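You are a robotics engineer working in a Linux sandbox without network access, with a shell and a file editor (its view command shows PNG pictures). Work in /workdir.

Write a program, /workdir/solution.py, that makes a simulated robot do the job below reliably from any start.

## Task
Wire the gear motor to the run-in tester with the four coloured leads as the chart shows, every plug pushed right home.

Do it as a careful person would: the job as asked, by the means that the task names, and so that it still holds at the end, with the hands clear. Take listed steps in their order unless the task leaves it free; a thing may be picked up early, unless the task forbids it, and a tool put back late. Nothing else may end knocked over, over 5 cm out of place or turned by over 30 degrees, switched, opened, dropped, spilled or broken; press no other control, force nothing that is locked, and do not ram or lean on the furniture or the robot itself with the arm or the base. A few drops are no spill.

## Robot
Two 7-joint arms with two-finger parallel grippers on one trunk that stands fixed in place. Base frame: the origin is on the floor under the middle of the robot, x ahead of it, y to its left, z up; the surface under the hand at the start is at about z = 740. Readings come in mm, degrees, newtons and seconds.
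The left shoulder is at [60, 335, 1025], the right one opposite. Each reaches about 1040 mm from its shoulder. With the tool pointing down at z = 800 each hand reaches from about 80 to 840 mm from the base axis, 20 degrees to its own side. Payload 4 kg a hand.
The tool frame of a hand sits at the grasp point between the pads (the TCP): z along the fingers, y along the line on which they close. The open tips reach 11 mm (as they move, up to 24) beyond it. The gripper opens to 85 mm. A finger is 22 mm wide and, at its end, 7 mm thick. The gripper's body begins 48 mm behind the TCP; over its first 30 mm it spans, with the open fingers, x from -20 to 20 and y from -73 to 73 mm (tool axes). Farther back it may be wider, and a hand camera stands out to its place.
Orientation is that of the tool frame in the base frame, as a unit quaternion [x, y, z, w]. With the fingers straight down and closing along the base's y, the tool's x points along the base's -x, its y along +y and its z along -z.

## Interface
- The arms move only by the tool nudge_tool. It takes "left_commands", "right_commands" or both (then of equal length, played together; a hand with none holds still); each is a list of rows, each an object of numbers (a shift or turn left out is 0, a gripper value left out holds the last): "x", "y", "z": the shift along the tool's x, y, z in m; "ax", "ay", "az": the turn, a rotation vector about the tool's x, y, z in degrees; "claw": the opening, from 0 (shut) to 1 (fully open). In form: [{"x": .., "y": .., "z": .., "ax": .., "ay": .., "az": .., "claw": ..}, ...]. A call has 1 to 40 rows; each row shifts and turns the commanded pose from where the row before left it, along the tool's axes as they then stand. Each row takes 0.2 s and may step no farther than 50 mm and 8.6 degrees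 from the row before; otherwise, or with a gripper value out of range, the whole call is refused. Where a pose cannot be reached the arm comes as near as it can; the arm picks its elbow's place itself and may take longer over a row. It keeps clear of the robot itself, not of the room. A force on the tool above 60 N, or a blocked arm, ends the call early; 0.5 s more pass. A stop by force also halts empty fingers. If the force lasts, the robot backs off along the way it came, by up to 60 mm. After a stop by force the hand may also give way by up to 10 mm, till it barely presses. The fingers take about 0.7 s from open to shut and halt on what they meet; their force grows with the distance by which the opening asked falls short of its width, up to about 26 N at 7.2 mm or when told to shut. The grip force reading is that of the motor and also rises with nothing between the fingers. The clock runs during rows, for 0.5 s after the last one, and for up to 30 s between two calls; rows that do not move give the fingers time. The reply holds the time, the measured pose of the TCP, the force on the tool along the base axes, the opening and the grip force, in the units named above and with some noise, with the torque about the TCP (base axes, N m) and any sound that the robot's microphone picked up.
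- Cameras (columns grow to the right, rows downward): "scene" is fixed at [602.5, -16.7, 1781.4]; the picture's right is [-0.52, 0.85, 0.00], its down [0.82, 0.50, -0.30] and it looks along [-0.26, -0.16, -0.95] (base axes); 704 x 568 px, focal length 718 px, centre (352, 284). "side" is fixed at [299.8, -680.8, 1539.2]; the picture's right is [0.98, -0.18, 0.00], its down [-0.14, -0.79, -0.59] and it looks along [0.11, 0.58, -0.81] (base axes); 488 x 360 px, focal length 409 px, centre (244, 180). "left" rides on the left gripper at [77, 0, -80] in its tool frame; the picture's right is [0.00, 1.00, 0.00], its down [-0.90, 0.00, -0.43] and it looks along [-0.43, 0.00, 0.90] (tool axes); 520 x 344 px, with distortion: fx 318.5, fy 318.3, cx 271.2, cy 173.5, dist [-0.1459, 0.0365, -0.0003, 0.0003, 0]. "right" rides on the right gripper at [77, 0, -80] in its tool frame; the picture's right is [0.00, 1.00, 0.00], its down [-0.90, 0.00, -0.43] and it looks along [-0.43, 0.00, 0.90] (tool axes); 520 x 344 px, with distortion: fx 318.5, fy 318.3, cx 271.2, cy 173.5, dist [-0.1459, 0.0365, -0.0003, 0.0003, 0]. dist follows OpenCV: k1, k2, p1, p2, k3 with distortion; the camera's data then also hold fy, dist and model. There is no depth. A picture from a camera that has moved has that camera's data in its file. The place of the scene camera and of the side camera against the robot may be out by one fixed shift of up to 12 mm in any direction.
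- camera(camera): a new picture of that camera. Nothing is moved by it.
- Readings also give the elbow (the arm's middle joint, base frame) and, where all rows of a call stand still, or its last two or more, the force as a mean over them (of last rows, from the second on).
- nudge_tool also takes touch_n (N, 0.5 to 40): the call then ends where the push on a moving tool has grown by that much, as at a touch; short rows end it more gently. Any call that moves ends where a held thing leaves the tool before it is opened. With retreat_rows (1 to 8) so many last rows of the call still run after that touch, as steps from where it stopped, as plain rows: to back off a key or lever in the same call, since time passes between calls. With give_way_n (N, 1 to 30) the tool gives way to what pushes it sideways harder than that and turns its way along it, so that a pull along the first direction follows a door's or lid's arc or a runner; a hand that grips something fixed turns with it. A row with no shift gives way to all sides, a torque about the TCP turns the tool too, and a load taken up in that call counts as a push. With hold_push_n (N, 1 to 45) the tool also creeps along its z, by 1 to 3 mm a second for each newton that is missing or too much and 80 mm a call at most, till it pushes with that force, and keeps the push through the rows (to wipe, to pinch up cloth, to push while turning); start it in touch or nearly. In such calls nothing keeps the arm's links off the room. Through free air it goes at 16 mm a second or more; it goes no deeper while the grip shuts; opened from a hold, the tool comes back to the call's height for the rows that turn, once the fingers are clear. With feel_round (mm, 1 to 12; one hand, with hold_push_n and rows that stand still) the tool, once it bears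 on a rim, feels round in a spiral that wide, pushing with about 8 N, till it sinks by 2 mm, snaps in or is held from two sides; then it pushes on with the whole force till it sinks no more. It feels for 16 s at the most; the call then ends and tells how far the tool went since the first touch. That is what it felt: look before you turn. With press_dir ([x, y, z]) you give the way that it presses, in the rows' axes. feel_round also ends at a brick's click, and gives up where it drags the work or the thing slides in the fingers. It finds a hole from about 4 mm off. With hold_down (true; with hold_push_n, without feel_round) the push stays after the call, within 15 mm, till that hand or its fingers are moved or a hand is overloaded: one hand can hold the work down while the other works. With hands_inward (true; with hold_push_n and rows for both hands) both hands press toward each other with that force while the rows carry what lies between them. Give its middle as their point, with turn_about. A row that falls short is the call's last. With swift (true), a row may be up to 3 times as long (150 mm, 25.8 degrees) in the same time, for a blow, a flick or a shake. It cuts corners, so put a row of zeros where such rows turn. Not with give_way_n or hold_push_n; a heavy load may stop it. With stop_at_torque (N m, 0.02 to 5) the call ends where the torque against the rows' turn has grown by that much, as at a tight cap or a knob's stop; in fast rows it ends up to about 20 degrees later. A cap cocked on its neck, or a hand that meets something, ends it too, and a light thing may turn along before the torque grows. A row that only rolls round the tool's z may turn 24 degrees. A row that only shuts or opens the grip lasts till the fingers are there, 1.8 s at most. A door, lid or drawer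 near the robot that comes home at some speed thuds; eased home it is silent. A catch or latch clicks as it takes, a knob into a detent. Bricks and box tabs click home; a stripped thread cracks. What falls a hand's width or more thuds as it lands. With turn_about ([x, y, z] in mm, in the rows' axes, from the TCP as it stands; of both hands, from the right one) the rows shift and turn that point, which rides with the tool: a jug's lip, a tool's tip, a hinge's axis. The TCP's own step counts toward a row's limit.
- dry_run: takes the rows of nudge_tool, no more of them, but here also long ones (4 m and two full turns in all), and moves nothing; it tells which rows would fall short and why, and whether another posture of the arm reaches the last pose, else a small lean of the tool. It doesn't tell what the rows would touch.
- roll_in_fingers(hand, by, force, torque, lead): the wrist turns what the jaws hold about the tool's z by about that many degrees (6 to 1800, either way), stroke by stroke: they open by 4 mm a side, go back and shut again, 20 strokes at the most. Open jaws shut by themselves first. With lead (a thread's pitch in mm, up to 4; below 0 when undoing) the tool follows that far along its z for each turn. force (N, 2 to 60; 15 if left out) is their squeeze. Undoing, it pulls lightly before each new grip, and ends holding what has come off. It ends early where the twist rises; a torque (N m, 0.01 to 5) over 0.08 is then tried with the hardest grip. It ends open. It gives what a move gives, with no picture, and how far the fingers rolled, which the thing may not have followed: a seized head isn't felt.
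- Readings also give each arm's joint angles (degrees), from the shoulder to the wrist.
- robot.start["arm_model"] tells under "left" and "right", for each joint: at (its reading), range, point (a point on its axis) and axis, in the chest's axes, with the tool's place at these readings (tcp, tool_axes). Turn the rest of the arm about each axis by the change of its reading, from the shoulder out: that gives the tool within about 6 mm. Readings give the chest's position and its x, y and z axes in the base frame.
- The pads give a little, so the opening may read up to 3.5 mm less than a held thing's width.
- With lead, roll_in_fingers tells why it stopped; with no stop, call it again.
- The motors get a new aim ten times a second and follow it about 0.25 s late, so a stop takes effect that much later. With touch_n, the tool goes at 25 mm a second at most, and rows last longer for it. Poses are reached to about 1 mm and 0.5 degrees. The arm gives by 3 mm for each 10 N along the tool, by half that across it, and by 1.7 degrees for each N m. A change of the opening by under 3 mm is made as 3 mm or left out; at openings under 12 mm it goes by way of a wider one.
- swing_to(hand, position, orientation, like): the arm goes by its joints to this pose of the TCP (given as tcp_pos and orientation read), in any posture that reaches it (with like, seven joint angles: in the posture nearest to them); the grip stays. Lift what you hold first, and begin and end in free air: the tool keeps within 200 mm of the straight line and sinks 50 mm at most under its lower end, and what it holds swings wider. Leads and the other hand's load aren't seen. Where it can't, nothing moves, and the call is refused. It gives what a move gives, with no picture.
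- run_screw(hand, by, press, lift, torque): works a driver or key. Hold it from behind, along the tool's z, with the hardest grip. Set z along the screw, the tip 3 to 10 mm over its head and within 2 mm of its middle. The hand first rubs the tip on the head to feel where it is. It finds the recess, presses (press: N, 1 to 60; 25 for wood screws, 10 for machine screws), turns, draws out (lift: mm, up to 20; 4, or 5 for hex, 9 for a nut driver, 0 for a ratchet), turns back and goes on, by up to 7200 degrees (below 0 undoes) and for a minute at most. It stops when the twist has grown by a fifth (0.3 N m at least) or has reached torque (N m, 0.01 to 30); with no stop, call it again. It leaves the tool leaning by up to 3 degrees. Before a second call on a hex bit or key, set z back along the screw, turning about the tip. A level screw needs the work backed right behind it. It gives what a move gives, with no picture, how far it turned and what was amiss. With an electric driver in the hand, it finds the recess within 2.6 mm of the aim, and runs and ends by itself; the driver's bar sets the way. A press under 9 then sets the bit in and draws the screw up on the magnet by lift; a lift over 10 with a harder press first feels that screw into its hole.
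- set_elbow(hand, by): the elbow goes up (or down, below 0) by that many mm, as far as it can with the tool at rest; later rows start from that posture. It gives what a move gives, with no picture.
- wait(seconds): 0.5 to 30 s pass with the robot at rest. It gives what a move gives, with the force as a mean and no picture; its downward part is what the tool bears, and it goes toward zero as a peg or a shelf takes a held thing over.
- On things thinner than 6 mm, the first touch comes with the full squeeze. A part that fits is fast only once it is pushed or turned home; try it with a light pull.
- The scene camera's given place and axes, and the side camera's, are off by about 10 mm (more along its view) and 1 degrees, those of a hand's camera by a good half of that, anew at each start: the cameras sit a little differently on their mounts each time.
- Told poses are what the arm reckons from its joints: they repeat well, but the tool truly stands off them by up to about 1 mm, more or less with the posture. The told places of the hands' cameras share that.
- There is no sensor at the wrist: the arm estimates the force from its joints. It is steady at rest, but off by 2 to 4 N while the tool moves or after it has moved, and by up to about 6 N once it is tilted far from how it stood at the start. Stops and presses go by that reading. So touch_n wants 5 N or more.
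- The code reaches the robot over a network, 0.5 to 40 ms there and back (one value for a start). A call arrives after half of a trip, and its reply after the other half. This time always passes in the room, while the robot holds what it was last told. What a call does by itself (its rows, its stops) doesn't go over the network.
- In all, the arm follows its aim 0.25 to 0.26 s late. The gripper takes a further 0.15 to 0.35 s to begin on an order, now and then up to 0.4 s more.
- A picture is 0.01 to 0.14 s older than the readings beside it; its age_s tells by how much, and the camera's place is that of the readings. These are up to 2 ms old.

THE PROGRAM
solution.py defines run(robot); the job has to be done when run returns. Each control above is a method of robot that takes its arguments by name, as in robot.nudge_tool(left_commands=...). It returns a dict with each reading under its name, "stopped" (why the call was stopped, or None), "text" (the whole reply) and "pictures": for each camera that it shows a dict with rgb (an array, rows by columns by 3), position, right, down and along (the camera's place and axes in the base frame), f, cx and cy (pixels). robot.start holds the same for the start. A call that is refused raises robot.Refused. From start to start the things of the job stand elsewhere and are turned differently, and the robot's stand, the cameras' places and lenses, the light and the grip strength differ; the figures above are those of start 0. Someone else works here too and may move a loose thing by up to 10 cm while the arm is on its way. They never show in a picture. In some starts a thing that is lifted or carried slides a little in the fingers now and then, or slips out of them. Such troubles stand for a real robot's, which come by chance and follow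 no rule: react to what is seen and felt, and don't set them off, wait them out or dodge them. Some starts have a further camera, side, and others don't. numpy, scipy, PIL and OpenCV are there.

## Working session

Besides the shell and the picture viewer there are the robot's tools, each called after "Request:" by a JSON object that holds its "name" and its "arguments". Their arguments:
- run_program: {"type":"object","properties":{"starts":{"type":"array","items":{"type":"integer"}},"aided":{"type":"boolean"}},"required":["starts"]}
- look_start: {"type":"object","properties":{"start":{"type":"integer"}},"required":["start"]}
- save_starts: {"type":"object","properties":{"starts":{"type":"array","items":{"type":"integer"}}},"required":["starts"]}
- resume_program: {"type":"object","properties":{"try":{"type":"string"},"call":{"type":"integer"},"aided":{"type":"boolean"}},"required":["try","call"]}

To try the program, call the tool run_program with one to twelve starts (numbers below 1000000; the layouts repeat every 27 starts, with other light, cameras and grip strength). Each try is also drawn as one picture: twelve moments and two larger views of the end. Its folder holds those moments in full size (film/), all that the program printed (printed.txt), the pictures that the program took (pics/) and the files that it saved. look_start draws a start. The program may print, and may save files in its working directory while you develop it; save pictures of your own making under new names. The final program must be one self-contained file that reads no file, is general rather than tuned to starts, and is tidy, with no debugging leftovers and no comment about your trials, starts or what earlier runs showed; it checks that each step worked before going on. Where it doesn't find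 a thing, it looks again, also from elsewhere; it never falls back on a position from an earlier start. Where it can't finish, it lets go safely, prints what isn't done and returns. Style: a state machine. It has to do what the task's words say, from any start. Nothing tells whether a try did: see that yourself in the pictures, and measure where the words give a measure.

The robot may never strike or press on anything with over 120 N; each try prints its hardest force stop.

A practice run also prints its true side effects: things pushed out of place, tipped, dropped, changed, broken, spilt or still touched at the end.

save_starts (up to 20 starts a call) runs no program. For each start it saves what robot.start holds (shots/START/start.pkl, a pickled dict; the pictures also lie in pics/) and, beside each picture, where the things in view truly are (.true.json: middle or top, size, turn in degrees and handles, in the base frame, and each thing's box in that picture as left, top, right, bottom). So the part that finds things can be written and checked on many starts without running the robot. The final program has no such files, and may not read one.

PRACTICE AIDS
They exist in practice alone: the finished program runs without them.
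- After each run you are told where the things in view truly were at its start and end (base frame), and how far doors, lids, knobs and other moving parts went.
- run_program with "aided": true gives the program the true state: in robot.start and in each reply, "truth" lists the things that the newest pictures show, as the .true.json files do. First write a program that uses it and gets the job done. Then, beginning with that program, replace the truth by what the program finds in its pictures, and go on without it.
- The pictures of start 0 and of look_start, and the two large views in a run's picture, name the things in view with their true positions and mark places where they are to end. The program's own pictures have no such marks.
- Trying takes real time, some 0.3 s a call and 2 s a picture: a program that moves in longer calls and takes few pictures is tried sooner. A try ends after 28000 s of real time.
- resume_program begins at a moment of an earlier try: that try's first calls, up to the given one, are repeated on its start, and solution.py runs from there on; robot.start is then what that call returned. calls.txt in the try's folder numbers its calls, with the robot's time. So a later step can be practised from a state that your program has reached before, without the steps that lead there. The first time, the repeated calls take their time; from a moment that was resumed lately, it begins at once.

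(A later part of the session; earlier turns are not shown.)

View /workdir/tmp/a.png

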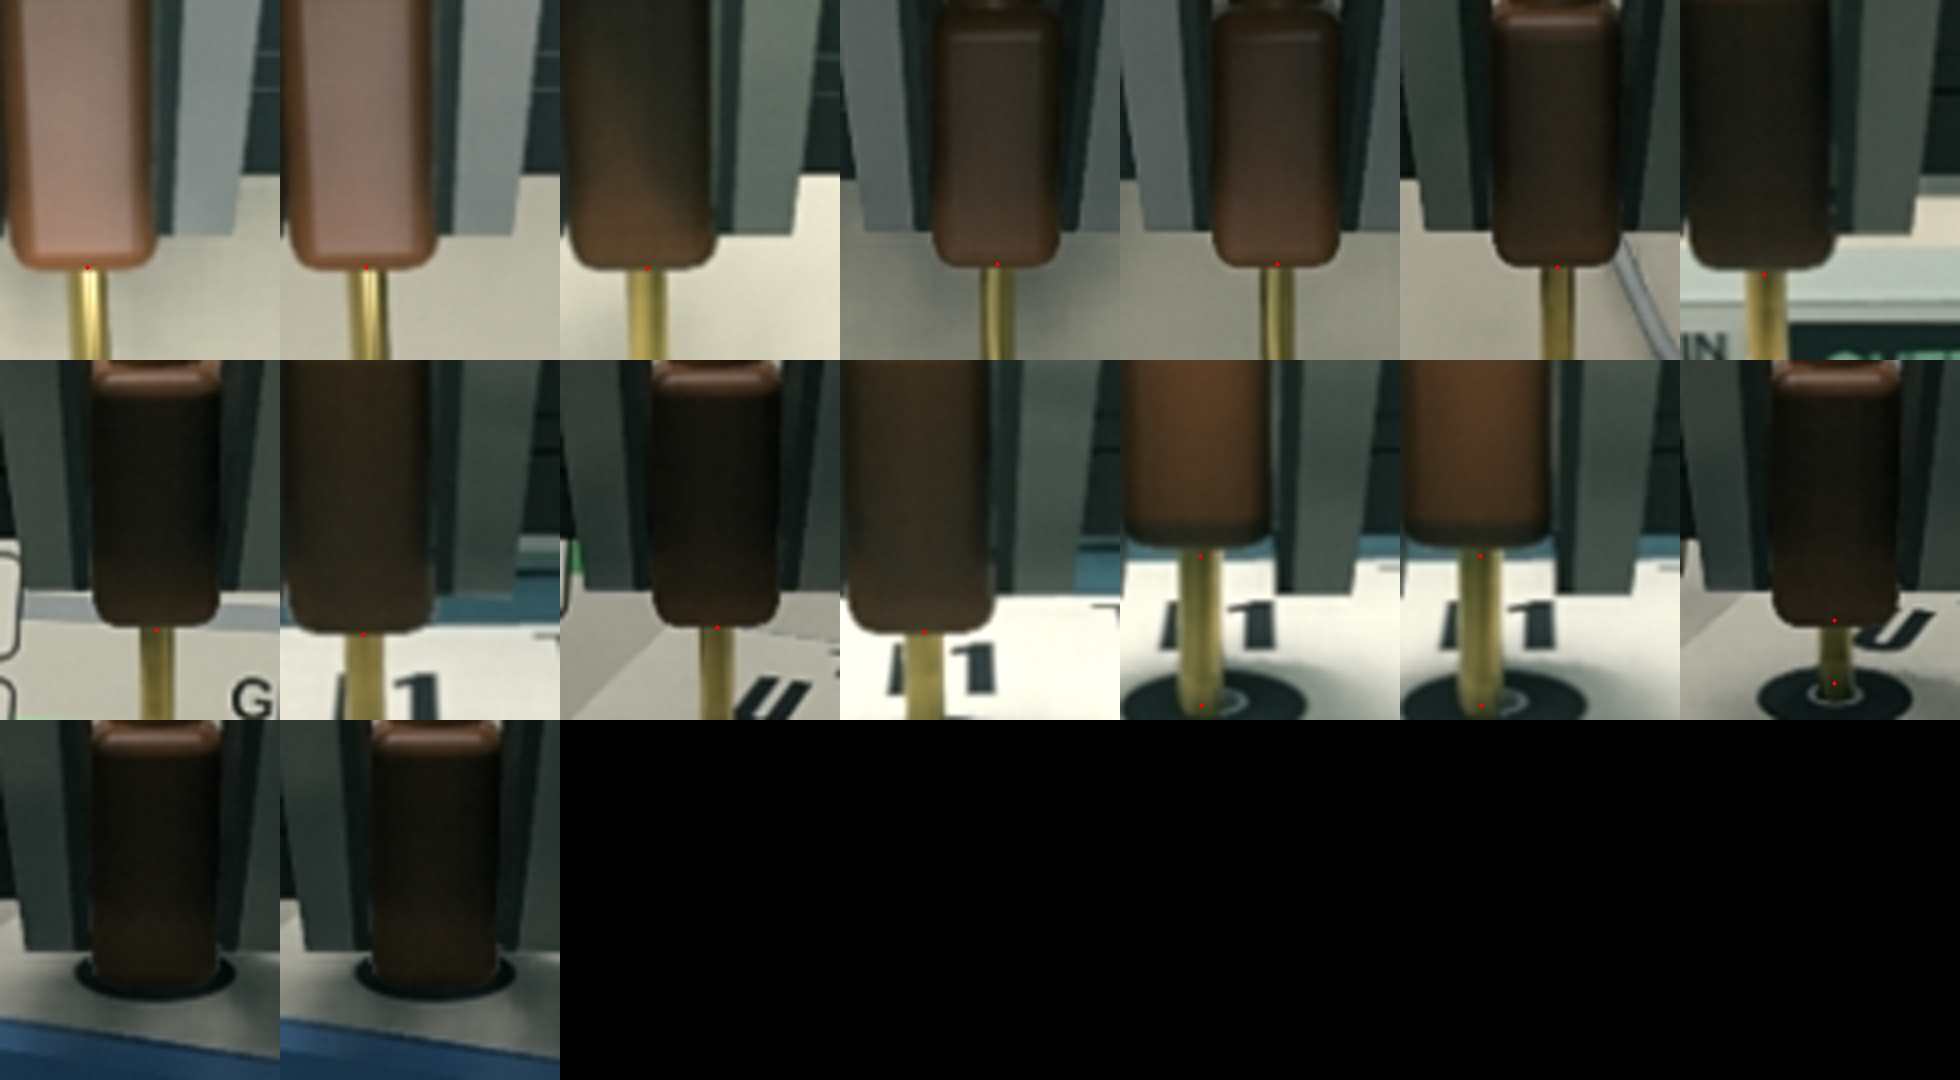

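```bash
cd /workdir && ls && wc -l src/*.py && cat src/10_head.py src/20_view.py
```

```text
crop.py
data.py
dbg_collect.py
dbg_flip.py
exp1.py
exp1b.py
exp2.py
kin.py
lib.py
mont.py
mont2.py
pics
runs
shots
solution.py
src
start0
t1.py
t2.py
t3.py
t4.py
t5.py
t6.py
t7.py
t8.py
t_leads.py
tmp
vis.py
  105 src/10_head.py
   61 src/20_view.py
   74 src/30_sockets.py
   44 src/35_bench.py
   46 src/40_colour.py
  138 src/45_leads.py
   86 src/50_grip.py
  104 src/60_rig.py
  658 total
"""Wire the gear motor to the run-in tester with the four leads, as the chart shows."""
import itertools
from dataclasses import dataclass

import cv2
import numpy as np
from scipy import ndimage
from scipy.optimize import least_squares, minimize
from scipy.sparse import coo_matrix
from scipy.sparse.csgraph import dijkstra
from scipy.spatial import cKDTree
from scipy.spatial.transform import Rotation

# Lengths are in mm, angles in degrees, forces in N.
UP = np.array([0.0, 0.0, 1.0])
TABLE_Z = 740.0

SOCKET_PITCH = 38.0
SOCKET_RADIUS = 8.5
PANEL_HEIGHT = {'tester': 69.5, 'motor': 128.0}
# The solids of each unit as ranges ahead of, left of and above the point of the bench under its sockets.
UNIT_BOXES = {'tester': [(-24, 97, -100, 100, 0, 70), (60, 97, -100, 100, 0, 112), (20, 52, -122, 122, 0, 6)],
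              'motor': [(-49, 80, -127, 126, 0, 7), (-37, 68, -60, 118, 0, 108), (-37, 68, -124, -55, 0, 107),
                        (-19, 49, -84, 84, 0, 128), (5, 27, -164, -120, 40, 70)]}

COLOURS = ('brown', 'black', 'grey', 'green')
# Places along a plug, from its middle toward the pin's tip.
PLUG_HALF, BODY_FRONT, BODY_REAR = 28.0, 12.0, -14.0
PIN_TIP = 26.0
BODY_EDGE = (11.5, 6.0)
PLUG_RADIUS, CABLE_RADIUS, PIN_RADIUS = 7.0, 2.25, 2.0

CAMERA_IN_TOOL = np.array([77.0, 0.0, -80.0])
CAMERA_AXES_IN_TOOL = np.array([[0, 1, 0], [-0.9026, 0, -0.4305], [-0.4305, 0, 0.9026]]).T
FULL_OPENING = 85.0
FINGER_TIP = 24.0
# A plug is taken with the hand laid back, so that the camera sees the pin while it goes into its socket.
PICK_TILT = 55.0
FINGER_CORNER = np.array([-11.0, 0.0, FINGER_TIP])
GRIP_ALONG, GRIP_HEIGHT = -5.0, 2.0
GRIP_CENTRE = (-6.0, 2.5)
SHOULDER = np.array([60.0, 335.0, 1025.0])
WRIST_BEHIND_TOOL = 309.0
REACH = (255.0, 715.0)


def unit(vector):
    vector = np.asarray(vector, float)
    return vector / np.linalg.norm(vector, axis=-1, keepdims=True)


def heading(azimuth):
    return np.array([np.cos(np.radians(azimuth)), np.sin(np.radians(azimuth)), 0.0])


def azimuth_of(direction, near=0.0):
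    return near + (np.degrees(np.arctan2(direction[1], direction[0])) - near + 180) % 360 - 180


def angle_between(axes, other_axes):
    return np.degrees(Rotation.from_matrix(axes.T @ other_axes).magnitude())


def level_grid(low, high, z, step):
    x, y = np.meshgrid(np.arange(low[0], high[0], step), np.arange(low[1], high[1], step), indexing='ij')
    return np.stack([x, y, np.full_like(x, z)], -1)


@dataclass
class Pose:
    """A tool pose with the jaws level: the camera's side faces the azimuth, the fingers swing to it by the tilt."""
    point: np.ndarray
    azimuth: float
    tilt: float

    @property
    def axes(self):
        out, tilt = heading(self.azimuth), np.radians(self.tilt)
        x = out * np.cos(tilt) + UP * np.sin(tilt)
        z = out * np.sin(tilt) - UP * np.cos(tilt)
        return np.array([x, np.cross(z, x), z]).T

    @staticmethod
    def placing(tool_point, place, azimuth, tilt):
        """The pose that brings a point of the tool to a place."""
        turned = Pose(np.zeros(3), azimuth, tilt)
        return turned.shifted(place - turned.axes @ tool_point)

    @staticmethod
    def looking(place, distance, azimuth, tilt):
        """The pose that shows a place in the part of the picture that the fingers leave free."""
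        return Pose.placing(CAMERA_IN_TOOL + unit([-0.3, 0, 0.9]) * distance, np.asarray(place, float), azimuth, tilt)

    def shifted(self, shift):
        return Pose(self.point + shift, self.azimuth, self.tilt)

    def toward(self, other, share):
        return Pose(self.point + (other.point - self.point) * share,
                    self.azimuth + (other.azimuth - self.azimuth) * share,
                    self.tilt + (other.tilt - self.tilt) * share)

    def to_base(self, tool_points):
        return self.point + np.asarray(tool_points, float) @ self.axes.T


# ---------------------------------------------------------------- pictures

class View:
    """A hand camera's picture together with the model of that camera."""

    def __init__(self, picture, mount):
        self.rgb = picture['rgb'].astype(np.float32)
        self.focal = np.array([picture['f'], picture.get('fy', picture['f'])], float)
        self.centre = np.array([picture['cx'], picture['cy']], float) - 0.5
        self.dist = np.array(picture.get('dist', np.zeros(5)), float)
        axes = np.array([picture['right'], picture['down'], picture['along']], float).T
        self.told_position = np.array(picture['position'], float)
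        self.told_axes = Rotation.from_matrix(axes).as_matrix()
        self.tool_axes = self.told_axes @ CAMERA_AXES_IN_TOOL.T
        self.tool_point = self.told_position - self.tool_axes @ CAMERA_IN_TOOL
        self.remount(mount)

    def remount(self, mount):
        """Correct the told camera pose by a shift and a turn in its own axes."""
        self.position = self.told_position + self.told_axes @ mount[:3]
        self.axes = self.told_axes @ Rotation.from_rotvec(mount[3:], degrees=True).as_matrix()

    def from_tool(self, points):
        return self.tool_point + np.asarray(points, float) @ self.tool_axes.T

    def to_tool(self, points):
        return (np.asarray(points, float) - self.tool_point) @ self.tool_axes

    def project(self, points):
        q = (np.asarray(points, float) - self.position) @ self.axes
        depth = np.maximum(q[..., 2], 1e-3)
        x, y = q[..., 0] / depth, q[..., 1] / depth
        k1, k2, p1, p2, k3 = self.dist
        r2 = np.minimum(x * x + y * y, 2.0)
        gain = 1 + r2 * (k1 + r2 * (k2 + r2 * k3))
        u = x * gain + 2 * p1 * x * y + p2 * (r2 + 2 * x * x)
        v = y * gain + p1 * (r2 + 2 * y * y) + 2 * p2 * x * y
        return np.stack([u, v], -1) * self.focal + self.centre

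    def rays(self, pixels):
        pixels = np.asarray(pixels, float)
        bent = ((pixels - self.centre) / self.focal).reshape(-1, 1, 2)
        flat = cv2.undistortPointsIter(bent, np.eye(3), self.dist, None, None, (3, 30, 1e-9)).reshape(pixels.shape)
        return unit(np.concatenate([flat, np.ones_like(flat[..., :1])], -1) @ self.axes.T)

    def on_level(self, pixels, z):
        rays = self.rays(pixels)
        return self.position + rays * (z - self.position[2]) / np.minimum(rays[..., 2:], -1e-3)

    def sees(self, points, margin=1):
        pixels = self.project(points)
        size = np.array(self.rgb.shape[1::-1])
        return np.all((pixels >= margin) & (pixels <= size - 1 - margin), -1)

    def sample(self, points, image=None):
        """The picture's values at a two-dimensional array of points."""
        pixels = np.clip(self.project(points), -1e4, 1e4).astype(np.float32)
        return cv2.remap(self.rgb if image is None else image, pixels, None, cv2.INTER_LINEAR,
                         borderMode=cv2.BORDER_REPLICATE)
```

```bash
cd /workdir && cat src/30_sockets.py src/35_bench.py src/40_colour.py
```

```text
# ---------------------------------------------------------------- sockets

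def find_socket_rows(view):
    """The rows of four sockets in a picture, as rough places, the green earth socket last."""
    z = TABLE_Z + np.mean(list(PANEL_HEIGHT.values()))
    step = max(0.4, (view.position[2] - z) / view.focal[0] * 0.7)
    middle = view.on_level(view.centre, z)
    span = min(450.0, 1.8 * np.linalg.norm(view.position - middle))
    grid = level_grid(middle - span, middle + span, z, step)
    top = cv2.GaussianBlur(view.sample(grid), (0, 0), 0.8)
    blue = top[..., 2]
    size = int(34 / step) | 1
    paper = cv2.morphologyEx(blue, cv2.MORPH_CLOSE, np.ones((size, size), np.uint8))
    dark = ((blue < 0.68 * paper) & view.sees(grid)).astype(np.uint8)
    discs = []
    for outline in cv2.findContours(dark, cv2.RETR_CCOMP, cv2.CHAIN_APPROX_NONE)[0]:
        area = -cv2.contourArea(outline, True) * step ** 2
        (col, row), radius = cv2.minEnclosingCircle(outline)
        if not 70 < area < 900 or area < 0.74 * np.pi * (radius * step) ** 2:
            continue
        colour = cv2.getRectSubPix(top, (int(1.4 * radius),) * 2, (col, row)).mean((0, 1))
        discs.append((grid[0, 0] + [row * step, col * step, 0], radius * step, colour[1] / (colour[2] + 5)))
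    rows = []
    for (earth, radius, greenness), (first, _, _) in itertools.permutations(discs, 2):
        pitch = np.linalg.norm(first - earth) / 3
        if greenness < 1.4 or not 3.4 < pitch / radius < 5.4:
            continue
        row = np.linspace(first, earth, 4)
        if all(min(np.linalg.norm(disc[0] - place) for disc in discs) < 0.07 * pitch for place in row[1:3]):
            rows.append(view.position + (row - view.position) * SOCKET_PITCH / pitch)
    return rows


def measure_socket(view, place):
    """The middle of a socket's disc, on the level of the rough place; None where its rim doesn't show."""
    angles = np.linspace(0, 2 * np.pi, 60, endpoint=False)
    spokes = np.stack([np.cos(angles), np.sin(angles), 0 * angles], -1)
    radii = np.arange(4.6, 12.5, 0.1)
    place = np.array(place, float)
    for _ in range(4):
        points = place + spokes[:, None] * radii[:, None]
        if not view.sees(points).all():
            return None
        profiles = ndimage.gaussian_filter1d(view.sample(points)[..., 2], 2, axis=1)
        disc, paper = np.median(profiles[:, :12]), np.percentile(profiles[:, -20:], 70, axis=1)
        bright = profiles > ((disc + paper) / 2)[:, None]
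        good = (paper > 1.4 * disc + 5) & (paper > 0.7 * np.median(paper)) & ~bright[:, 0]
        if good.sum() < 30:
            return None
        rim, model = radii[bright.argmax(1)][good], np.c_[spokes[good, :2], np.ones(good.sum())]
        fit = least_squares(lambda p: model @ p - rim, [0, 0, SOCKET_RADIUS], loss='cauchy', f_scale=0.15)
        place[:2] += fit.x[:2]
    round_enough = (np.abs(fit.fun) < 0.4).sum() >= 30 and abs(fit.x[2] - SOCKET_RADIUS) < 1.2
    return place if round_enough else None


def socket_row(middle, turn):
    return np.asarray(middle) + np.outer([-1.5, -0.5, 0.5, 1.5], heading(turn)) * SOCKET_PITCH


def calibrate(sightings, rough_row):
    """The socket row, the camera's mounting error and the misfit in pixels, from views of that row."""
    def misfit(p):
        errors = [p[4:7] * 0.03, p[7:] * 0.4]
        for view, pixels in sightings:
            view.remount(p[4:])
            errors.append((view.project(socket_row(p[:3], p[3])) - pixels).ravel())
        return np.concatenate(errors)

    guess = np.r_[rough_row.mean(0), azimuth_of(rough_row[3] - rough_row[0]), np.zeros(6)]
    fit = least_squares(misfit, guess, loss='soft_l1', f_scale=0.5)
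    return socket_row(fit.x[:3], fit.x[3]), fit.x[4:], np.sqrt(np.mean(fit.fun[6:] ** 2))


# ---------------------------------------------------------------- the two units

class Unit:
    """The tester or the motor: its row of sockets and the boxes that it fills."""

    def __init__(self, kind, sockets):
        self.kind, self.sockets = kind, sockets
        self.middle = sockets.mean(0)
        left = unit(sockets[0] - sockets[-1])
        self.axes = np.array([np.cross(left, UP), left, UP]).T
        self.foot = self.middle - UP * PANEL_HEIGHT[kind]
        self.boxes = np.array(UNIT_BOXES[kind], float).reshape(-1, 3, 2)

    def distance(self, points):
        """How far each point is from the unit."""
        local = ((np.asarray(points) - self.foot) @ self.axes)[..., None, :]
        outside = np.maximum(np.maximum(self.boxes[..., 0] - local, local - self.boxes[..., 1]), 0)
        return np.linalg.norm(outside, axis=-1).min(-1)

    def corners(self):
        return [self.foot + np.array(list(itertools.product(*box))) @ self.axes.T for box in self.boxes]


def finger_outlines(opening):
    """Corners of two solids, in the tool's frame, that enclose the fingers."""
    half, tip = opening / 2, FINGER_TIP - 13 * (opening / FULL_OPENING) ** 2
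    sections = (tip, half - 1, half + 9), (tip - 38, half - 2, half + 14), (tip - 60, half - 25, min(half + 40, 75))
    corners = [(x, y, z) for x in (-12, 12) for z, inner, outer in sections for y in (inner, outer)]
    return [np.array(corners) * [1, side, 1] for side in (1, -1)]


def open_area(view, opening, units):
    """The pixels that show neither a finger nor a unit."""
    mask = np.ones(view.rgb.shape[:2], np.float32)
    for corners in [view.from_tool(outline) for outline in finger_outlines(opening)] + \
                   [corners for each in units for corners in each.corners()]:
        shares = np.linspace(0, 1, 9)[:, None, None, None]
        points = (corners[:, None] * shares + corners * (1 - shares)).reshape(-1, 3)
        points = points[(points - view.position) @ view.axes[:, 2] > 15]
        if len(points):
            cv2.fillConvexPoly(mask, cv2.convexHull(np.clip(view.project(points), -3000, 3000).round().astype(np.int32)), 0)
    return mask


# ---------------------------------------------------------------- colours

def tints(log_rgb):
    """Lightness, red against green, and blue against yellow."""
    red, green, blue = np.moveaxis(log_rgb, -1, 0)
    return np.stack([(red + green + blue) / 3, red - green, blue - (red + green) / 2], -1)


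def tints_against_bench(view, usable):
    """Each pixel's tints less those of the bare bench around it, and where the bench is bare."""
    image = tints(np.log(cv2.GaussianBlur(view.rgb, (0, 0), 0.6) + 10))
    usual = np.median(image[usable > 0], 0)
    bench = np.broadcast_to(usual, image.shape)
    for limits in ([0.45, 0.07, 0.09], [0.2, 0.05, 0.05]):
        bare = (np.all(np.abs(cv2.blur(image - bench, (3, 3))) < limits, -1) * usable).astype(np.float32)
        weight = cv2.GaussianBlur(bare, (0, 0), 12)[..., None]
        bench = (cv2.GaussianBlur(image * bare[..., None], (0, 0), 12) + 0.01 * usual) / (weight + 0.01)
    return image - bench, bare


def hull_of_large_parts(mask):
    parts, count = ndimage.label(cv2.erode(mask, np.ones((3, 3), np.uint8)))
    large = np.flatnonzero(np.bincount(parts.ravel())[1:] > 0.015 * mask.size) + 1
    hull = np.zeros_like(mask)
    if len(large):
        cv2.fillConvexPoly(hull, cv2.convexHull(np.argwhere(np.isin(parts, large))[:, ::-1].astype(np.int32)), 1)
    return hull


def ramp(values, low, high):
    return np.clip((values - low) / (high - low), 0, 1)


def colour_maps(image):
    """How much each pixel of tints against the bench looks like each lead, and like a gilt pin."""
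    light, red, blue = np.moveaxis(image, -1, 0)
    green = ramp(-red - 1.5 * np.maximum(blue, 0), 0.12, 0.32)
    cool = ramp(blue, 0.03, 0.095)
    return {'green': green,
            'brown': ramp(red + 0.25 * blue, 0.04, 0.16),
            'black': ramp(-light, 0.35, 0.7) * ramp(blue, -0.03, 0.03) * (1 - green),
            'grey': cool * ramp(ndimage.minimum_filter(light, 3), -0.65, -0.4),
            'cool': cool,
            'pin': ramp(-blue - 1.5 * np.abs(red), 0.03, 0.16)}
```

```bash
cd /workdir && cat src/45_leads.py src/50_grip.py
```

```text
# ---------------------------------------------------------------- leads on the bench

@dataclass
class Plug:
    """A plug that lies on the bench; the azimuth is the way its pin points."""
    middle: np.ndarray
    azimuth: float
    fit: float = 1.0

    def at(self, along, across=0.0):
        return self.middle + np.multiply.outer(along, heading(self.azimuth)) + np.multiply.outer(across, heading(self.azimuth + 90))

    def outline(self):
        return self.at(*patch(BODY_REAR, BODY_FRONT, -7, 7))


@dataclass
class Lead:
    colour: str
    plugs: list
    cable: np.ndarray

    def line(self):
        """The middle line from the front of one plug's body to the front of the other's."""
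        along = np.arange(BODY_FRONT, -PLUG_HALF, -1)
        return np.vstack([self.plugs[0].at(along), self.cable, self.plugs[1].at(along[::-1])])


def patch(rear, front, right, left):
    along, across = np.meshgrid(np.linspace(rear, front, int((front - rear) / 1.5) + 2),
                                np.linspace(right, left, int((left - right) / 1.5) + 2))
    return np.array([along.ravel(), across.ravel()])


PLUG_PARTS = {'body': patch(BODY_REAR + 0.5, BODY_FRONT - 0.5, -6, 6),
              'boot': patch(-PLUG_HALF, BODY_REAR - 1, -2, 2),
              'pin': patch(BODY_FRONT + 4, PLUG_HALF - 1, -1, 1),
              'around': np.hstack([patch(BODY_REAR, BODY_FRONT + 6, 9, 11), patch(BODY_REAR, BODY_FRONT + 6, -11, -9),
                                   patch(BODY_FRONT + 2, BODY_FRONT + 7, -8, 8),
                                   patch(-PLUG_HALF, BODY_REAR - 4, 6, 9), patch(-PLUG_HALF, BODY_REAR - 4, -9, -6)])}


class TopView:
    """A stretch of the bench from above, a pixel to the millimetre, put together from pictures."""

    def __init__(self, shots, units, low, high, z):
        self.grid = level_grid(low, high, z, 1.0)
        total, weights = 0.0, 0.0
        for view, opening in shots:
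            usable = open_area(view, opening, units)
            image, bare = tints_against_bench(view, usable)
            usable *= hull_of_large_parts(bare)
            nearness = (200 / np.linalg.norm(self.grid - view.position, axis=-1)) ** 10
            weight = view.sample(self.grid, cv2.blur(usable, (3, 3))) ** 8 * view.sees(self.grid) * nearness
            total, weights = total + view.sample(self.grid, image) * weight[..., None], weights + weight
        self.bench = weights > 1e-9
        self.tints = total / (weights[..., None] + 1e-10)
        self.maps = colour_maps(self.tints)
        self.smooth = {name: cv2.GaussianBlur(image, (0, 0), 1.0) for name, image in self.maps.items()}

    def read(self, image, points):
        return ndimage.map_coordinates(image, np.moveaxis((points - self.grid[0, 0])[..., :2], -1, 0), order=1)

    def cell(self, point):
        return tuple(np.clip(np.round(point - self.grid[0, 0])[:2].astype(int), 0, np.array(self.bench.shape) - 1))

    def likeness(self, plug, hue):
        body, boot, around = (self.share(plug, part, hue) for part in ('body', 'boot', 'around'))
        return (body - around + 0.25 * boot + 0.5 * self.share(plug, 'pin', 'pin')) / 1.75

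    def share(self, plug, part, hue):
        return self.read(self.smooth[hue], plug.at(*PLUG_PARTS[part])).mean(-1)

    def plugs(self, colour):
        """The plugs of a colour, best fit first."""
        hue = 'cool' if colour in ('black', 'grey') else colour
        spots, count = ndimage.label(cv2.blur(self.maps[hue], (9, 9)) > 0.85)
        found = []
        for spot, area in enumerate(ndimage.sum(spots > 0, spots, range(1, count + 1)), 1):
            if area > 1500:
                continue
            seeds = self.grid[::2, ::2][spots[::2, ::2] == spot]
            if not len(seeds):
                continue
            scores = np.array([self.likeness(Plug(seeds[:, None], azimuth), hue) for azimuth in range(0, 360, 12)])
            turn, seed = np.unravel_index(scores.argmax(), scores.shape)
            guess = Plug(seeds[seed], 12.0 * turn)
            fit = minimize(lambda p: -self.likeness(Plug(guess.middle + [p[0], p[1], 0], guess.azimuth + 3 * p[2]), hue),
                           np.zeros(3), method='Nelder-Mead',
                           options={'initial_simplex': np.r_[np.zeros((1, 3)), 2 * np.eye(3)], 'xatol': 0.05, 'fatol': 1e-4})
            plug = Plug(guess.middle + [fit.x[0], fit.x[1], 0], guess.azimuth + 3 * fit.x[2], -fit.fun)
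            dark = np.median(self.read(self.tints[..., 0], plug.at(*PLUG_PARTS['boot']))) < -0.5
            if plug.fit > 0.5 and self.share(plug, 'pin', 'pin') > 0.15 and (hue != 'cool' or dark == (colour == 'black')):
                found.append(plug)
        found.sort(key=lambda plug: -plug.fit)
        return [plug for k, plug in enumerate(found)
                if all(np.linalg.norm(plug.middle - better.middle) > 12 for better in found[:k])]

    def trace(self, colour, start, end):
        """The middle line of a cable between two points, in steps of a millimetre."""
        cost = (0.03 + (1 - self.smooth[colour]) ** 2).ravel()
        cells = np.arange(cost.size).reshape(self.bench.shape)
        links = [(cells[:, :-1], cells[:, 1:], 1.0), (cells[:-1], cells[1:], 1.0),
                 (cells[:-1, :-1], cells[1:, 1:], 1.41), (cells[:-1, 1:], cells[1:, :-1], 1.41)]
        first, second, length = (np.concatenate([np.broadcast_to(link[k], link[0].shape).ravel() for link in links]) for k in range(3))
        graph = coo_matrix(((cost[first] + cost[second]) * length, (first, second)), (cost.size,) * 2)
        before = dijkstra(graph, directed=False, indices=cells[self.cell(end)], return_predecessors=True)[1]
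        path = [cells[self.cell(start)]]
        while before[path[-1]] >= 0:
            path.append(before[path[-1]])
        line = ndimage.gaussian_filter1d(self.grid.reshape(-1, 3)[path], 2.5, axis=0, mode='nearest')
        run = np.r_[0, np.cumsum(np.linalg.norm(np.diff(line, axis=0), axis=1))]
        return np.stack([np.interp(np.arange(run[-1] + 1), run, axis) for axis in line.T], -1)

    def lead(self, colour):
        """The lead of a colour with its left plug first; None unless both plugs show."""
        plugs = sorted(self.plugs(colour)[:2], key=lambda plug: -plug.middle[1])
        if len(plugs) < 2:
            return None
        return Lead(colour, plugs, self.trace(colour, *(plug.at(-PLUG_HALF) for plug in plugs)))

    def burden(self, lead, other):
        """How much of another lead lies across this one and would have to slide off it."""
        gaps = cKDTree(lead.line()).query(other.line())[0]
        crossings, count = ndimage.label(gaps < 2.0)
        own, others = (np.median(self.tints_at(each.cable), 0) for each in (lead, other))
        burden = 0
        for crossing in range(1, count + 1):
            steps = np.flatnonzero(crossings == crossing)
            seen = self.tints_at(other.line()[steps]).mean(0)
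            if np.linalg.norm(seen - others) < np.linalg.norm(seen - own):
                burden += min(steps[-1], len(gaps) - steps[0])
        return burden

    def tints_at(self, points):
        return np.stack([self.read(self.tints[..., k], points) for k in range(3)], -1) * [1, 2, 3]


# ---------------------------------------------------------------- a plug in the fingers

@dataclass
class Grip:
    """Where a held plug's pin is, in the tool's frame: the middle of its round tip and the way it points."""
    tip: np.ndarray
    pitch: float

    @property
    def axis(self):
        return np.array([np.cos(np.radians(self.pitch)), 0, np.sin(np.radians(self.pitch))])

    @property
    def upright_tilt(self):
        """The tool's tilt at which the pin points straight down."""
        return self.pitch - 90

    def at(self, along, above=0.0):
        """A point on the plug, counted from its middle."""
        return self.tip + self.axis * (along - PIN_TIP) + np.cross([0, 1, 0], self.axis) * above

    def moved(self, slide, turn):
        pivot = self.at(*GRIP_CENTRE)
        swung = Rotation.from_euler('y', -turn, degrees=True).apply(self.tip + self.axis * slide - pivot)
        return Grip(pivot + swung, self.pitch + turn)

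    @staticmethod
    def as_picked():
        origin = Grip(np.zeros(3), PICK_TILT)
        return Grip(FINGER_CORNER - origin.at(GRIP_ALONG, GRIP_HEIGHT - PLUG_RADIUS), PICK_TILT)


def gilt_image(view):
    """How much yellower than white each pixel is."""
    grey = view.rgb.mean(-1)
    bright = view.rgb[(grey > np.percentile(grey, 75)) & (view.rgb.max(-1) < 252)]
    white = np.median(bright, 0) if len(bright) > 100 else np.full(3, 255.0)
    red, green, blue = np.moveaxis(view.rgb / white, -1, 0)
    return (np.minimum(red, green) - blue - 0.6 * np.maximum(np.abs(red - 1.1 * green) - 0.15 * green, 0)).astype(np.float32)


def see_pin(view, grip):
    """The pixels where the pin comes out from behind the body and where it ends; None if it doesn't show."""
    step = 0.2
    along, across = np.arange(-12, 48, step), np.arange(-7, 7, step)
    points = view.from_tool(grip.at(0) + along[:, None, None] * grip.axis + across[:, None] * [0, 1, 0])
    strip = cv2.GaussianBlur(view.sample(points, gilt_image(view)), (0, 0), 1.5)
    core = ndimage.uniform_filter1d(strip, int(3 / step), axis=1)
    sides = np.maximum(*(ndimage.shift(core, (0, way * 4.5 / step), order=0, mode='nearest') for way in (1, -1)))
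    ridge = ndimage.uniform_filter1d(core - sides, int(8 / step), axis=0)
    row, column = np.unravel_index(ridge.argmax(), ridge.shape)
    if ridge[row, column] < 0.04:
        return None
    profile = core[:, column]
    parts = ndimage.label(profile > 0.5 * np.median(profile[max(row - 15, 0):row + 15]))[0]
    rows = np.flatnonzero(parts == parts[row])
    if not parts[row] or not 6 < len(rows) * step < 22:
        return None
    ends = []
    for end, part in ((rows[0], rows[:len(rows) // 2]), (rows[-1], rows[len(rows) // 2:])):
        section = strip[part].mean(0) * (np.abs(across - across[column]) < 3.5)
        inside = np.flatnonzero(section > 0.4 * section.max())
        ends.append(view.project(points[end, inside].mean(0)))
    return np.array(ends)


def measure_grip(view, expected):
    """The grip that explains the pin in a picture by a slide and a turn in the fingers; None without a pin."""
    seen = see_pin(view, expected)
    if seen is None:
        return None

    def changed(p):
        grip = expected.moved(p[0], p[1])
        return Grip(grip.tip + [0, p[2], 0], grip.pitch)

    def misfit(p):
        grip = changed(p)
        ray = unit(grip.tip - view.to_tool(view.position))
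        rim = grip.tip + PIN_RADIUS * unit(grip.axis - ray * (ray @ grip.axis))
        errors = view.project(view.from_tool([grip.at(*BODY_EDGE), rim])) - seen
        return np.r_[errors[:, 1], errors[1, 0], 0.02 * p[1]]

    return changed(least_squares(misfit, np.zeros(3)).x)
```

```bash
cd /workdir && cat src/60_rig.py dbg_collect.py lib.py data.py t_leads.py mont.py crop.py
```

```text
# ---------------------------------------------------------------- arms

class Trouble(Exception):
    """A step did not work out."""


class Hand:
    """One arm: the pose it was last told to take and what is known of its camera."""

    def __init__(self, name, side):
        self.name, self.side = name, side
        self.pose = self.axes = None
        self.mount = np.zeros(6)

    def facing(self, outward):
        """The azimuth that turns the camera from the robot's trunk toward this hand's own side."""
        return 180.0 - self.side * outward

    def reaches(self, pose):
        wrist = pose.to_base([0, 0, -WRIST_BEHIND_TOOL])
        return REACH[0] < np.linalg.norm(wrist - SHOULDER * [1, self.side, 1]) < REACH[1]


class Rig:
    """Moves and pictures, in terms of poses in the base frame."""

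    def __init__(self, robot):
        self.robot = robot
        self.reply = robot.start
        self.hands = [Hand('left', 1), Hand('right', -1)]
        for hand in self.hands:
            self.adopt(hand)

    def reading(self, hand, name):
        return np.array(self.reply[f'{hand.name}_{name}'], float)

    def measured(self, hand):
        return self.reading(hand, 'tcp_pos'), Rotation.from_quat(self.reading(hand, 'orientation')).as_matrix()

    def look(self, hand):
        return View(self.robot.camera(camera=hand.name)['pictures'][hand.name], hand.mount)

    def adopt(self, hand):
        """Take the measured pose as the one to go on from."""
        point, hand.axes = self.measured(hand)
        azimuth = azimuth_of(np.cross(UP, hand.axes[:, 1]), 180.0)
        hand.pose = Pose(point, azimuth, np.degrees(np.arctan2(hand.axes[2, 0], -hand.axes[2, 2])))

    def is_astray(self, hand):
        point, axes = self.measured(hand)
        return np.linalg.norm(point - hand.pose.point) > 2.5 or angle_between(axes, hand.axes) > 1.3

    def move(self, goals, step=40.0, opening=None, pause=0, pressing=False, **options):
        """Take hands straight to their goals; True if they got there."""
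        count = 1
        for hand, goal in goals.items():
            turn = np.hypot(goal.azimuth - hand.pose.azimuth, goal.tilt - hand.pose.tilt)
            count = max(count, int(np.ceil(max(np.linalg.norm(goal.point - hand.pose.point) / step, turn / 7.5))))
        levelling = max(int((angle_between(hand.axes, hand.pose.axes) + 7.0) / 7.5) for hand in goals)
        shares = np.r_[np.zeros(levelling), np.arange(1, count + 1) / count, np.ones(pause)]
        starts = {hand: hand.pose for hand in goals}
        for first in range(0, len(shares), 40):
            commands = {}
            for hand, goal in goals.items():
                rows = [self.next_row(hand, starts[hand].toward(goal, share)) for share in shares[first:first + 40]]
                if opening is not None:
                    rows[0]['claw'] = opening / FULL_OPENING
                commands[f'{hand.name}_commands'] = rows
            self.reply = self.robot.nudge_tool(**commands, **options)
            if self.reply['stopped']:
                for hand, goal in goals.items():
                    self.resume_on(hand, starts[hand], goal)
                return False
        astray = [hand for hand in goals if not pressing and self.is_astray(hand)]
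        for hand in astray:
            self.adopt(hand)
        return not astray

    @staticmethod
    def next_row(hand, pose):
        """The row that takes a hand on to a near pose."""
        shift = hand.axes.T @ (pose.point - hand.pose.point) / 1000
        turn = Rotation.from_matrix(hand.axes.T @ pose.axes).as_rotvec(degrees=True)
        turn *= 8.4 / max(np.linalg.norm(turn), 8.4)
        hand.pose, hand.axes = pose, hand.axes @ Rotation.from_rotvec(turn, degrees=True).as_matrix()
        return dict(zip(('x', 'y', 'z', 'ax', 'ay', 'az'), map(float, [*shift, *turn])))

    def resume_on(self, hand, start, goal):
        """After a stop the commanded pose lies on the line of the move, as far along as the tool got."""
        line = goal.point - start.point
        if (start.azimuth, start.tilt) == (goal.azimuth, goal.tilt) and line.any():
            hand.pose = start.toward(goal, (self.reading(hand, 'tcp_pos') - start.point) @ line / (line @ line))
            if not self.is_astray(hand):
                return
        self.adopt(hand)

    def swing(self, hand, goal, like):
        self.reply = self.robot.swing_to(hand=hand.name, position=goal.point.tolist(), like=list(like),
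                                         orientation=Rotation.from_matrix(goal.axes).as_quat().tolist())
        hand.pose, hand.axes = goal, goal.axes
        if self.is_astray(hand):
            self.adopt(hand)


import pickle
LOG=[]
_move=Rig.move
def move(self,goals,*a,**k):
    ok=_move(self,goals,*a,**k)
    for h,g in goals.items():
        p,R=self.measured(h); e=np.linalg.norm(p-g.point); ea=angle_between(R,g.axes)
        if e>2.5 or ea>1.3 or not ok: print('  mv',h.name[0],self.reply['time'],g.point.round(),round(g.azimuth),round(g.tilt),'err %.1f %.1f'%(e,ea),self.reading(h,'joint angles').round().astype(int),self.reply['stopped'] or '', '!!!' if e>2.5 or ea>1.3 else '')
    return ok
Rig.move=move
def shot(rig,h,tag):
    r=rig.robot.camera(camera=h.name); LOG.append((tag,h.name,r['pictures'][h.name],float(rig.reading(h,'finger_gap')),r.get('truth'))); return View(r['pictures'][h.name],h.mount)
def run(robot):
    rig=Rig(robot); L,Rt=rig.hands
    rig.move({h:Pose(np.array([710,h.side*330+50,1250.]),192,-60) for h in rig.hands})
    for h in rig.hands: rig.swing(h,h.pose,[-25,20,-45,80,-130,-30,-50])
    found={}
    for x,dy in [(500,0),(420,-80),(580,80)]:
        rig.move({h:Pose.looking([x,-75+h.side*170+dy,838],330,180,-5) for h in rig.hands},pause=1)
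        for h in rig.hands:
            for r in find_socket_rows(shot(rig,h,'find')):
                found.setdefault(L if r[0,2]<838 else Rt,r)
        if len(found)==2: break
    else: return
    rig.move({h:Pose(np.array([380,found[h].mean(0)[1]+h.side*220,1050.]),180,0) for h in rig.hands})
    U={}
    for h in rig.hands:
        row=found[h]; c=row.mean(0); S=[]; back=h.pose
        for o,t,d in [(0,0,240),(0,-30,180),(45,-25,170),(90,0,205),(70,25,200),(0,15,180),(-30,-10,170)]:
            g=Pose.looking(c,d,h.facing(o),t)
            if not h.reaches(g): print('skip',o,t); continue
            rig.move({h:g},pause=1); v=shot(rig,h,'cal')
            rr=[r for r in find_socket_rows(v) if np.linalg.norm(r.mean(0)-c)<50]
            m=[measure_socket(v,p) for p in rr[0]] if rr else [None]
            if all(p is not None for p in m): S.append((v,v.project(np.array(m))))
            else: print('miss',o,t,len(rr))
        U[h],h.mount,e=calibrate(S,row); print('CAL',h.name,len(S),U[h].mean(0).round(2),h.mount.round(2),e)
        rig.move({h:back})
    mid=(U[L].mean(0)+U[Rt].mean(0))/2
    rig.move({h:Pose.looking([mid[0]+200,mid[1]+h.side*140,880],420,180,-42) for h in rig.hands},pause=1)
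    for h in rig.hands: shot(rig,h,'chart')
    for ys in [(330,-110),(110,-330)]:
        rig.move({h:Pose.placing(CAMERA_IN_TOOL,np.array([mid[0]-160,mid[1]+y,TABLE_Z+320]),180,13) for h,y in zip(rig.hands,ys)},pause=1)
        for h in rig.hands: shot(rig,h,'survey')
    pickle.dump((LOG,{h.name:(U[h],h.mount) for h in rig.hands}),open('log.pkl','wb'))
import glob,pickle,time,sys,json
for _f in sorted(glob.glob('/workdir/src/*.py')): exec(compile(open(_f).read(),_f,'exec'))
np.set_printoptions(precision=2,suppress=True,linewidth=170)
exec(open('/workdir/lib.py').read())
def load(d):
    L,U=pickle.load(open(d+'/log.pkl','rb'))
    views=[(tag,h,View(p,U[h][1]),g,t) for tag,h,p,g,t in L]
    return views,{h:U[h][0] for h in U}
DIRS=sorted(glob.glob('/workdir/runs/013_*'))+['/workdir/runs/011_start33','/workdir/runs/010_start24','/workdir/runs/010_start16']
exec(open('data.py').read())
ims=[]
for d in DIRS:
    V,U=load(d); un=[Unit('tester',U['left']),Unit('motor',U['right'])]; mid=(un[0].middle+un[1].middle)/2
    n=int(d.split('start')[1])%27
    shots=[(v,gap) for tag,h,v,gap,t in V if tag=='survey']
    tr={}
    for tag,h,v,gap,t in V:
        for th in (t['things'] if isinstance(t,dict) else t or []):
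            if 'plug' in th['name']: tr[(th['name'].split()[0],round(th['centre'][1]/30))]=np.array(th['centre'])
    t0=time.time(); top=TopView(shots,un,mid[:2]-[280,500],mid[:2]+[40,500],745); t1=time.time()
    im=np.zeros(top.grid.shape)
    for c,col in dict(brown=(20,70,170),black=(255,120,0),grey=(170,170,170),green=(0,200,0),pin=(0,255,255)).items(): im+=top.maps[c][...,None]*col
    im[~top.bench]=50; im=np.clip(im,0,255).astype(np.uint8); leads={}; out=[]
    for c in COLOURS:
        P=top.plugs(c); out.append(c+' '+' '.join('%.2f(%.1f)'%(p.fit,min([np.linalg.norm((q-p.middle)[:2]) for k,q in tr.items() if k[0]==c]+[99])) for p in P))
        l=top.lead(c)
        if l:
            leads[c]=l; out[-1]+=' L%d'%len(l.cable)
            for p in l.cable[::6]: im[top.cell(p)]=(0,0,255)
        for p in P: cv2.polylines(im,[np.array([top.cell(q)[::-1] for q in p.at(np.array([-14,12,28,12,-14]),np.array([8,8,0,-8,-8]))])],True,(255,255,255))
    und=['%s<%s %d'%(a,b,e) for a in leads for b in leads if a!=b and (e:=top.burden(leads[a],leads[b]))>0]
    print(d[-2:],'%.1f %.1f'%(t1-t0,time.time()-t1),' | '.join(out),'\n     ',und)
    im=im[::-1,::-1].copy(); cv2.putText(im,d[-2:],(5,20),0,.7,(0,0,255)); ims.append(im[:320,:1000])
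cv2.imwrite('tmp/a.png',np.vstack([np.hstack(ims[i:i+2]) for i in range(0,12,2)]))
import cv2,numpy as np,sys,glob
# usage: mont.py out cols scale files...
out,cols,sc=sys.argv[1],int(sys.argv[2]),float(sys.argv[3])
ims=[]
for f in sys.argv[4:]:
    im=cv2.imread(f)
    if 'left' in f.split('/')[-1] or 'right' in f.split('/')[-1]: im=im[::-1,::-1].copy()
    im=cv2.resize(im,(int(520*sc),int(344*sc)),interpolation=cv2.INTER_AREA if sc<1 else cv2.INTER_CUBIC)
    cv2.putText(im,f.split('/')[-1][:-4],(5,im.shape[0]-6),0,0.5,(0,0,255),1); ims.append(im)
while len(ims)%cols: ims.append(ims[0]*0)
cv2.imwrite(out,np.vstack([np.hstack(ims[i:i+cols]) for i in range(0,len(ims),cols)]))
import cv2,numpy as np,sys
# crop.py out cols scale x0 y0 x1 y1 files (hand pictures turned upright)
out,cols,sc=sys.argv[1],int(sys.argv[2]),float(sys.argv[3]);x0,y0,x1,y1=map(int,sys.argv[4:8])
ims=[]
for f in sys.argv[8:]:
    im=cv2.imread(f)
    if 'left' in f.split('/')[-1] or 'right' in f.split('/')[-1]: im=im[::-1,::-1].copy()
    im=cv2.resize(im[y0:y1,x0:x1],None,fx=sc,fy=sc,interpolation=cv2.INTER_CUBIC)
    cv2.putText(im,f.split('/')[-1][:-4],(5,im.shape[0]-6),0,0.5,(0,0,255),1); ims.append(im)
while len(ims)%cols: ims.append(ims[0]*0)
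cv2.imwrite(out,np.vstack([np.hstack(ims[i:i+cols]) for i in range(0,len(ims),cols)]))
```

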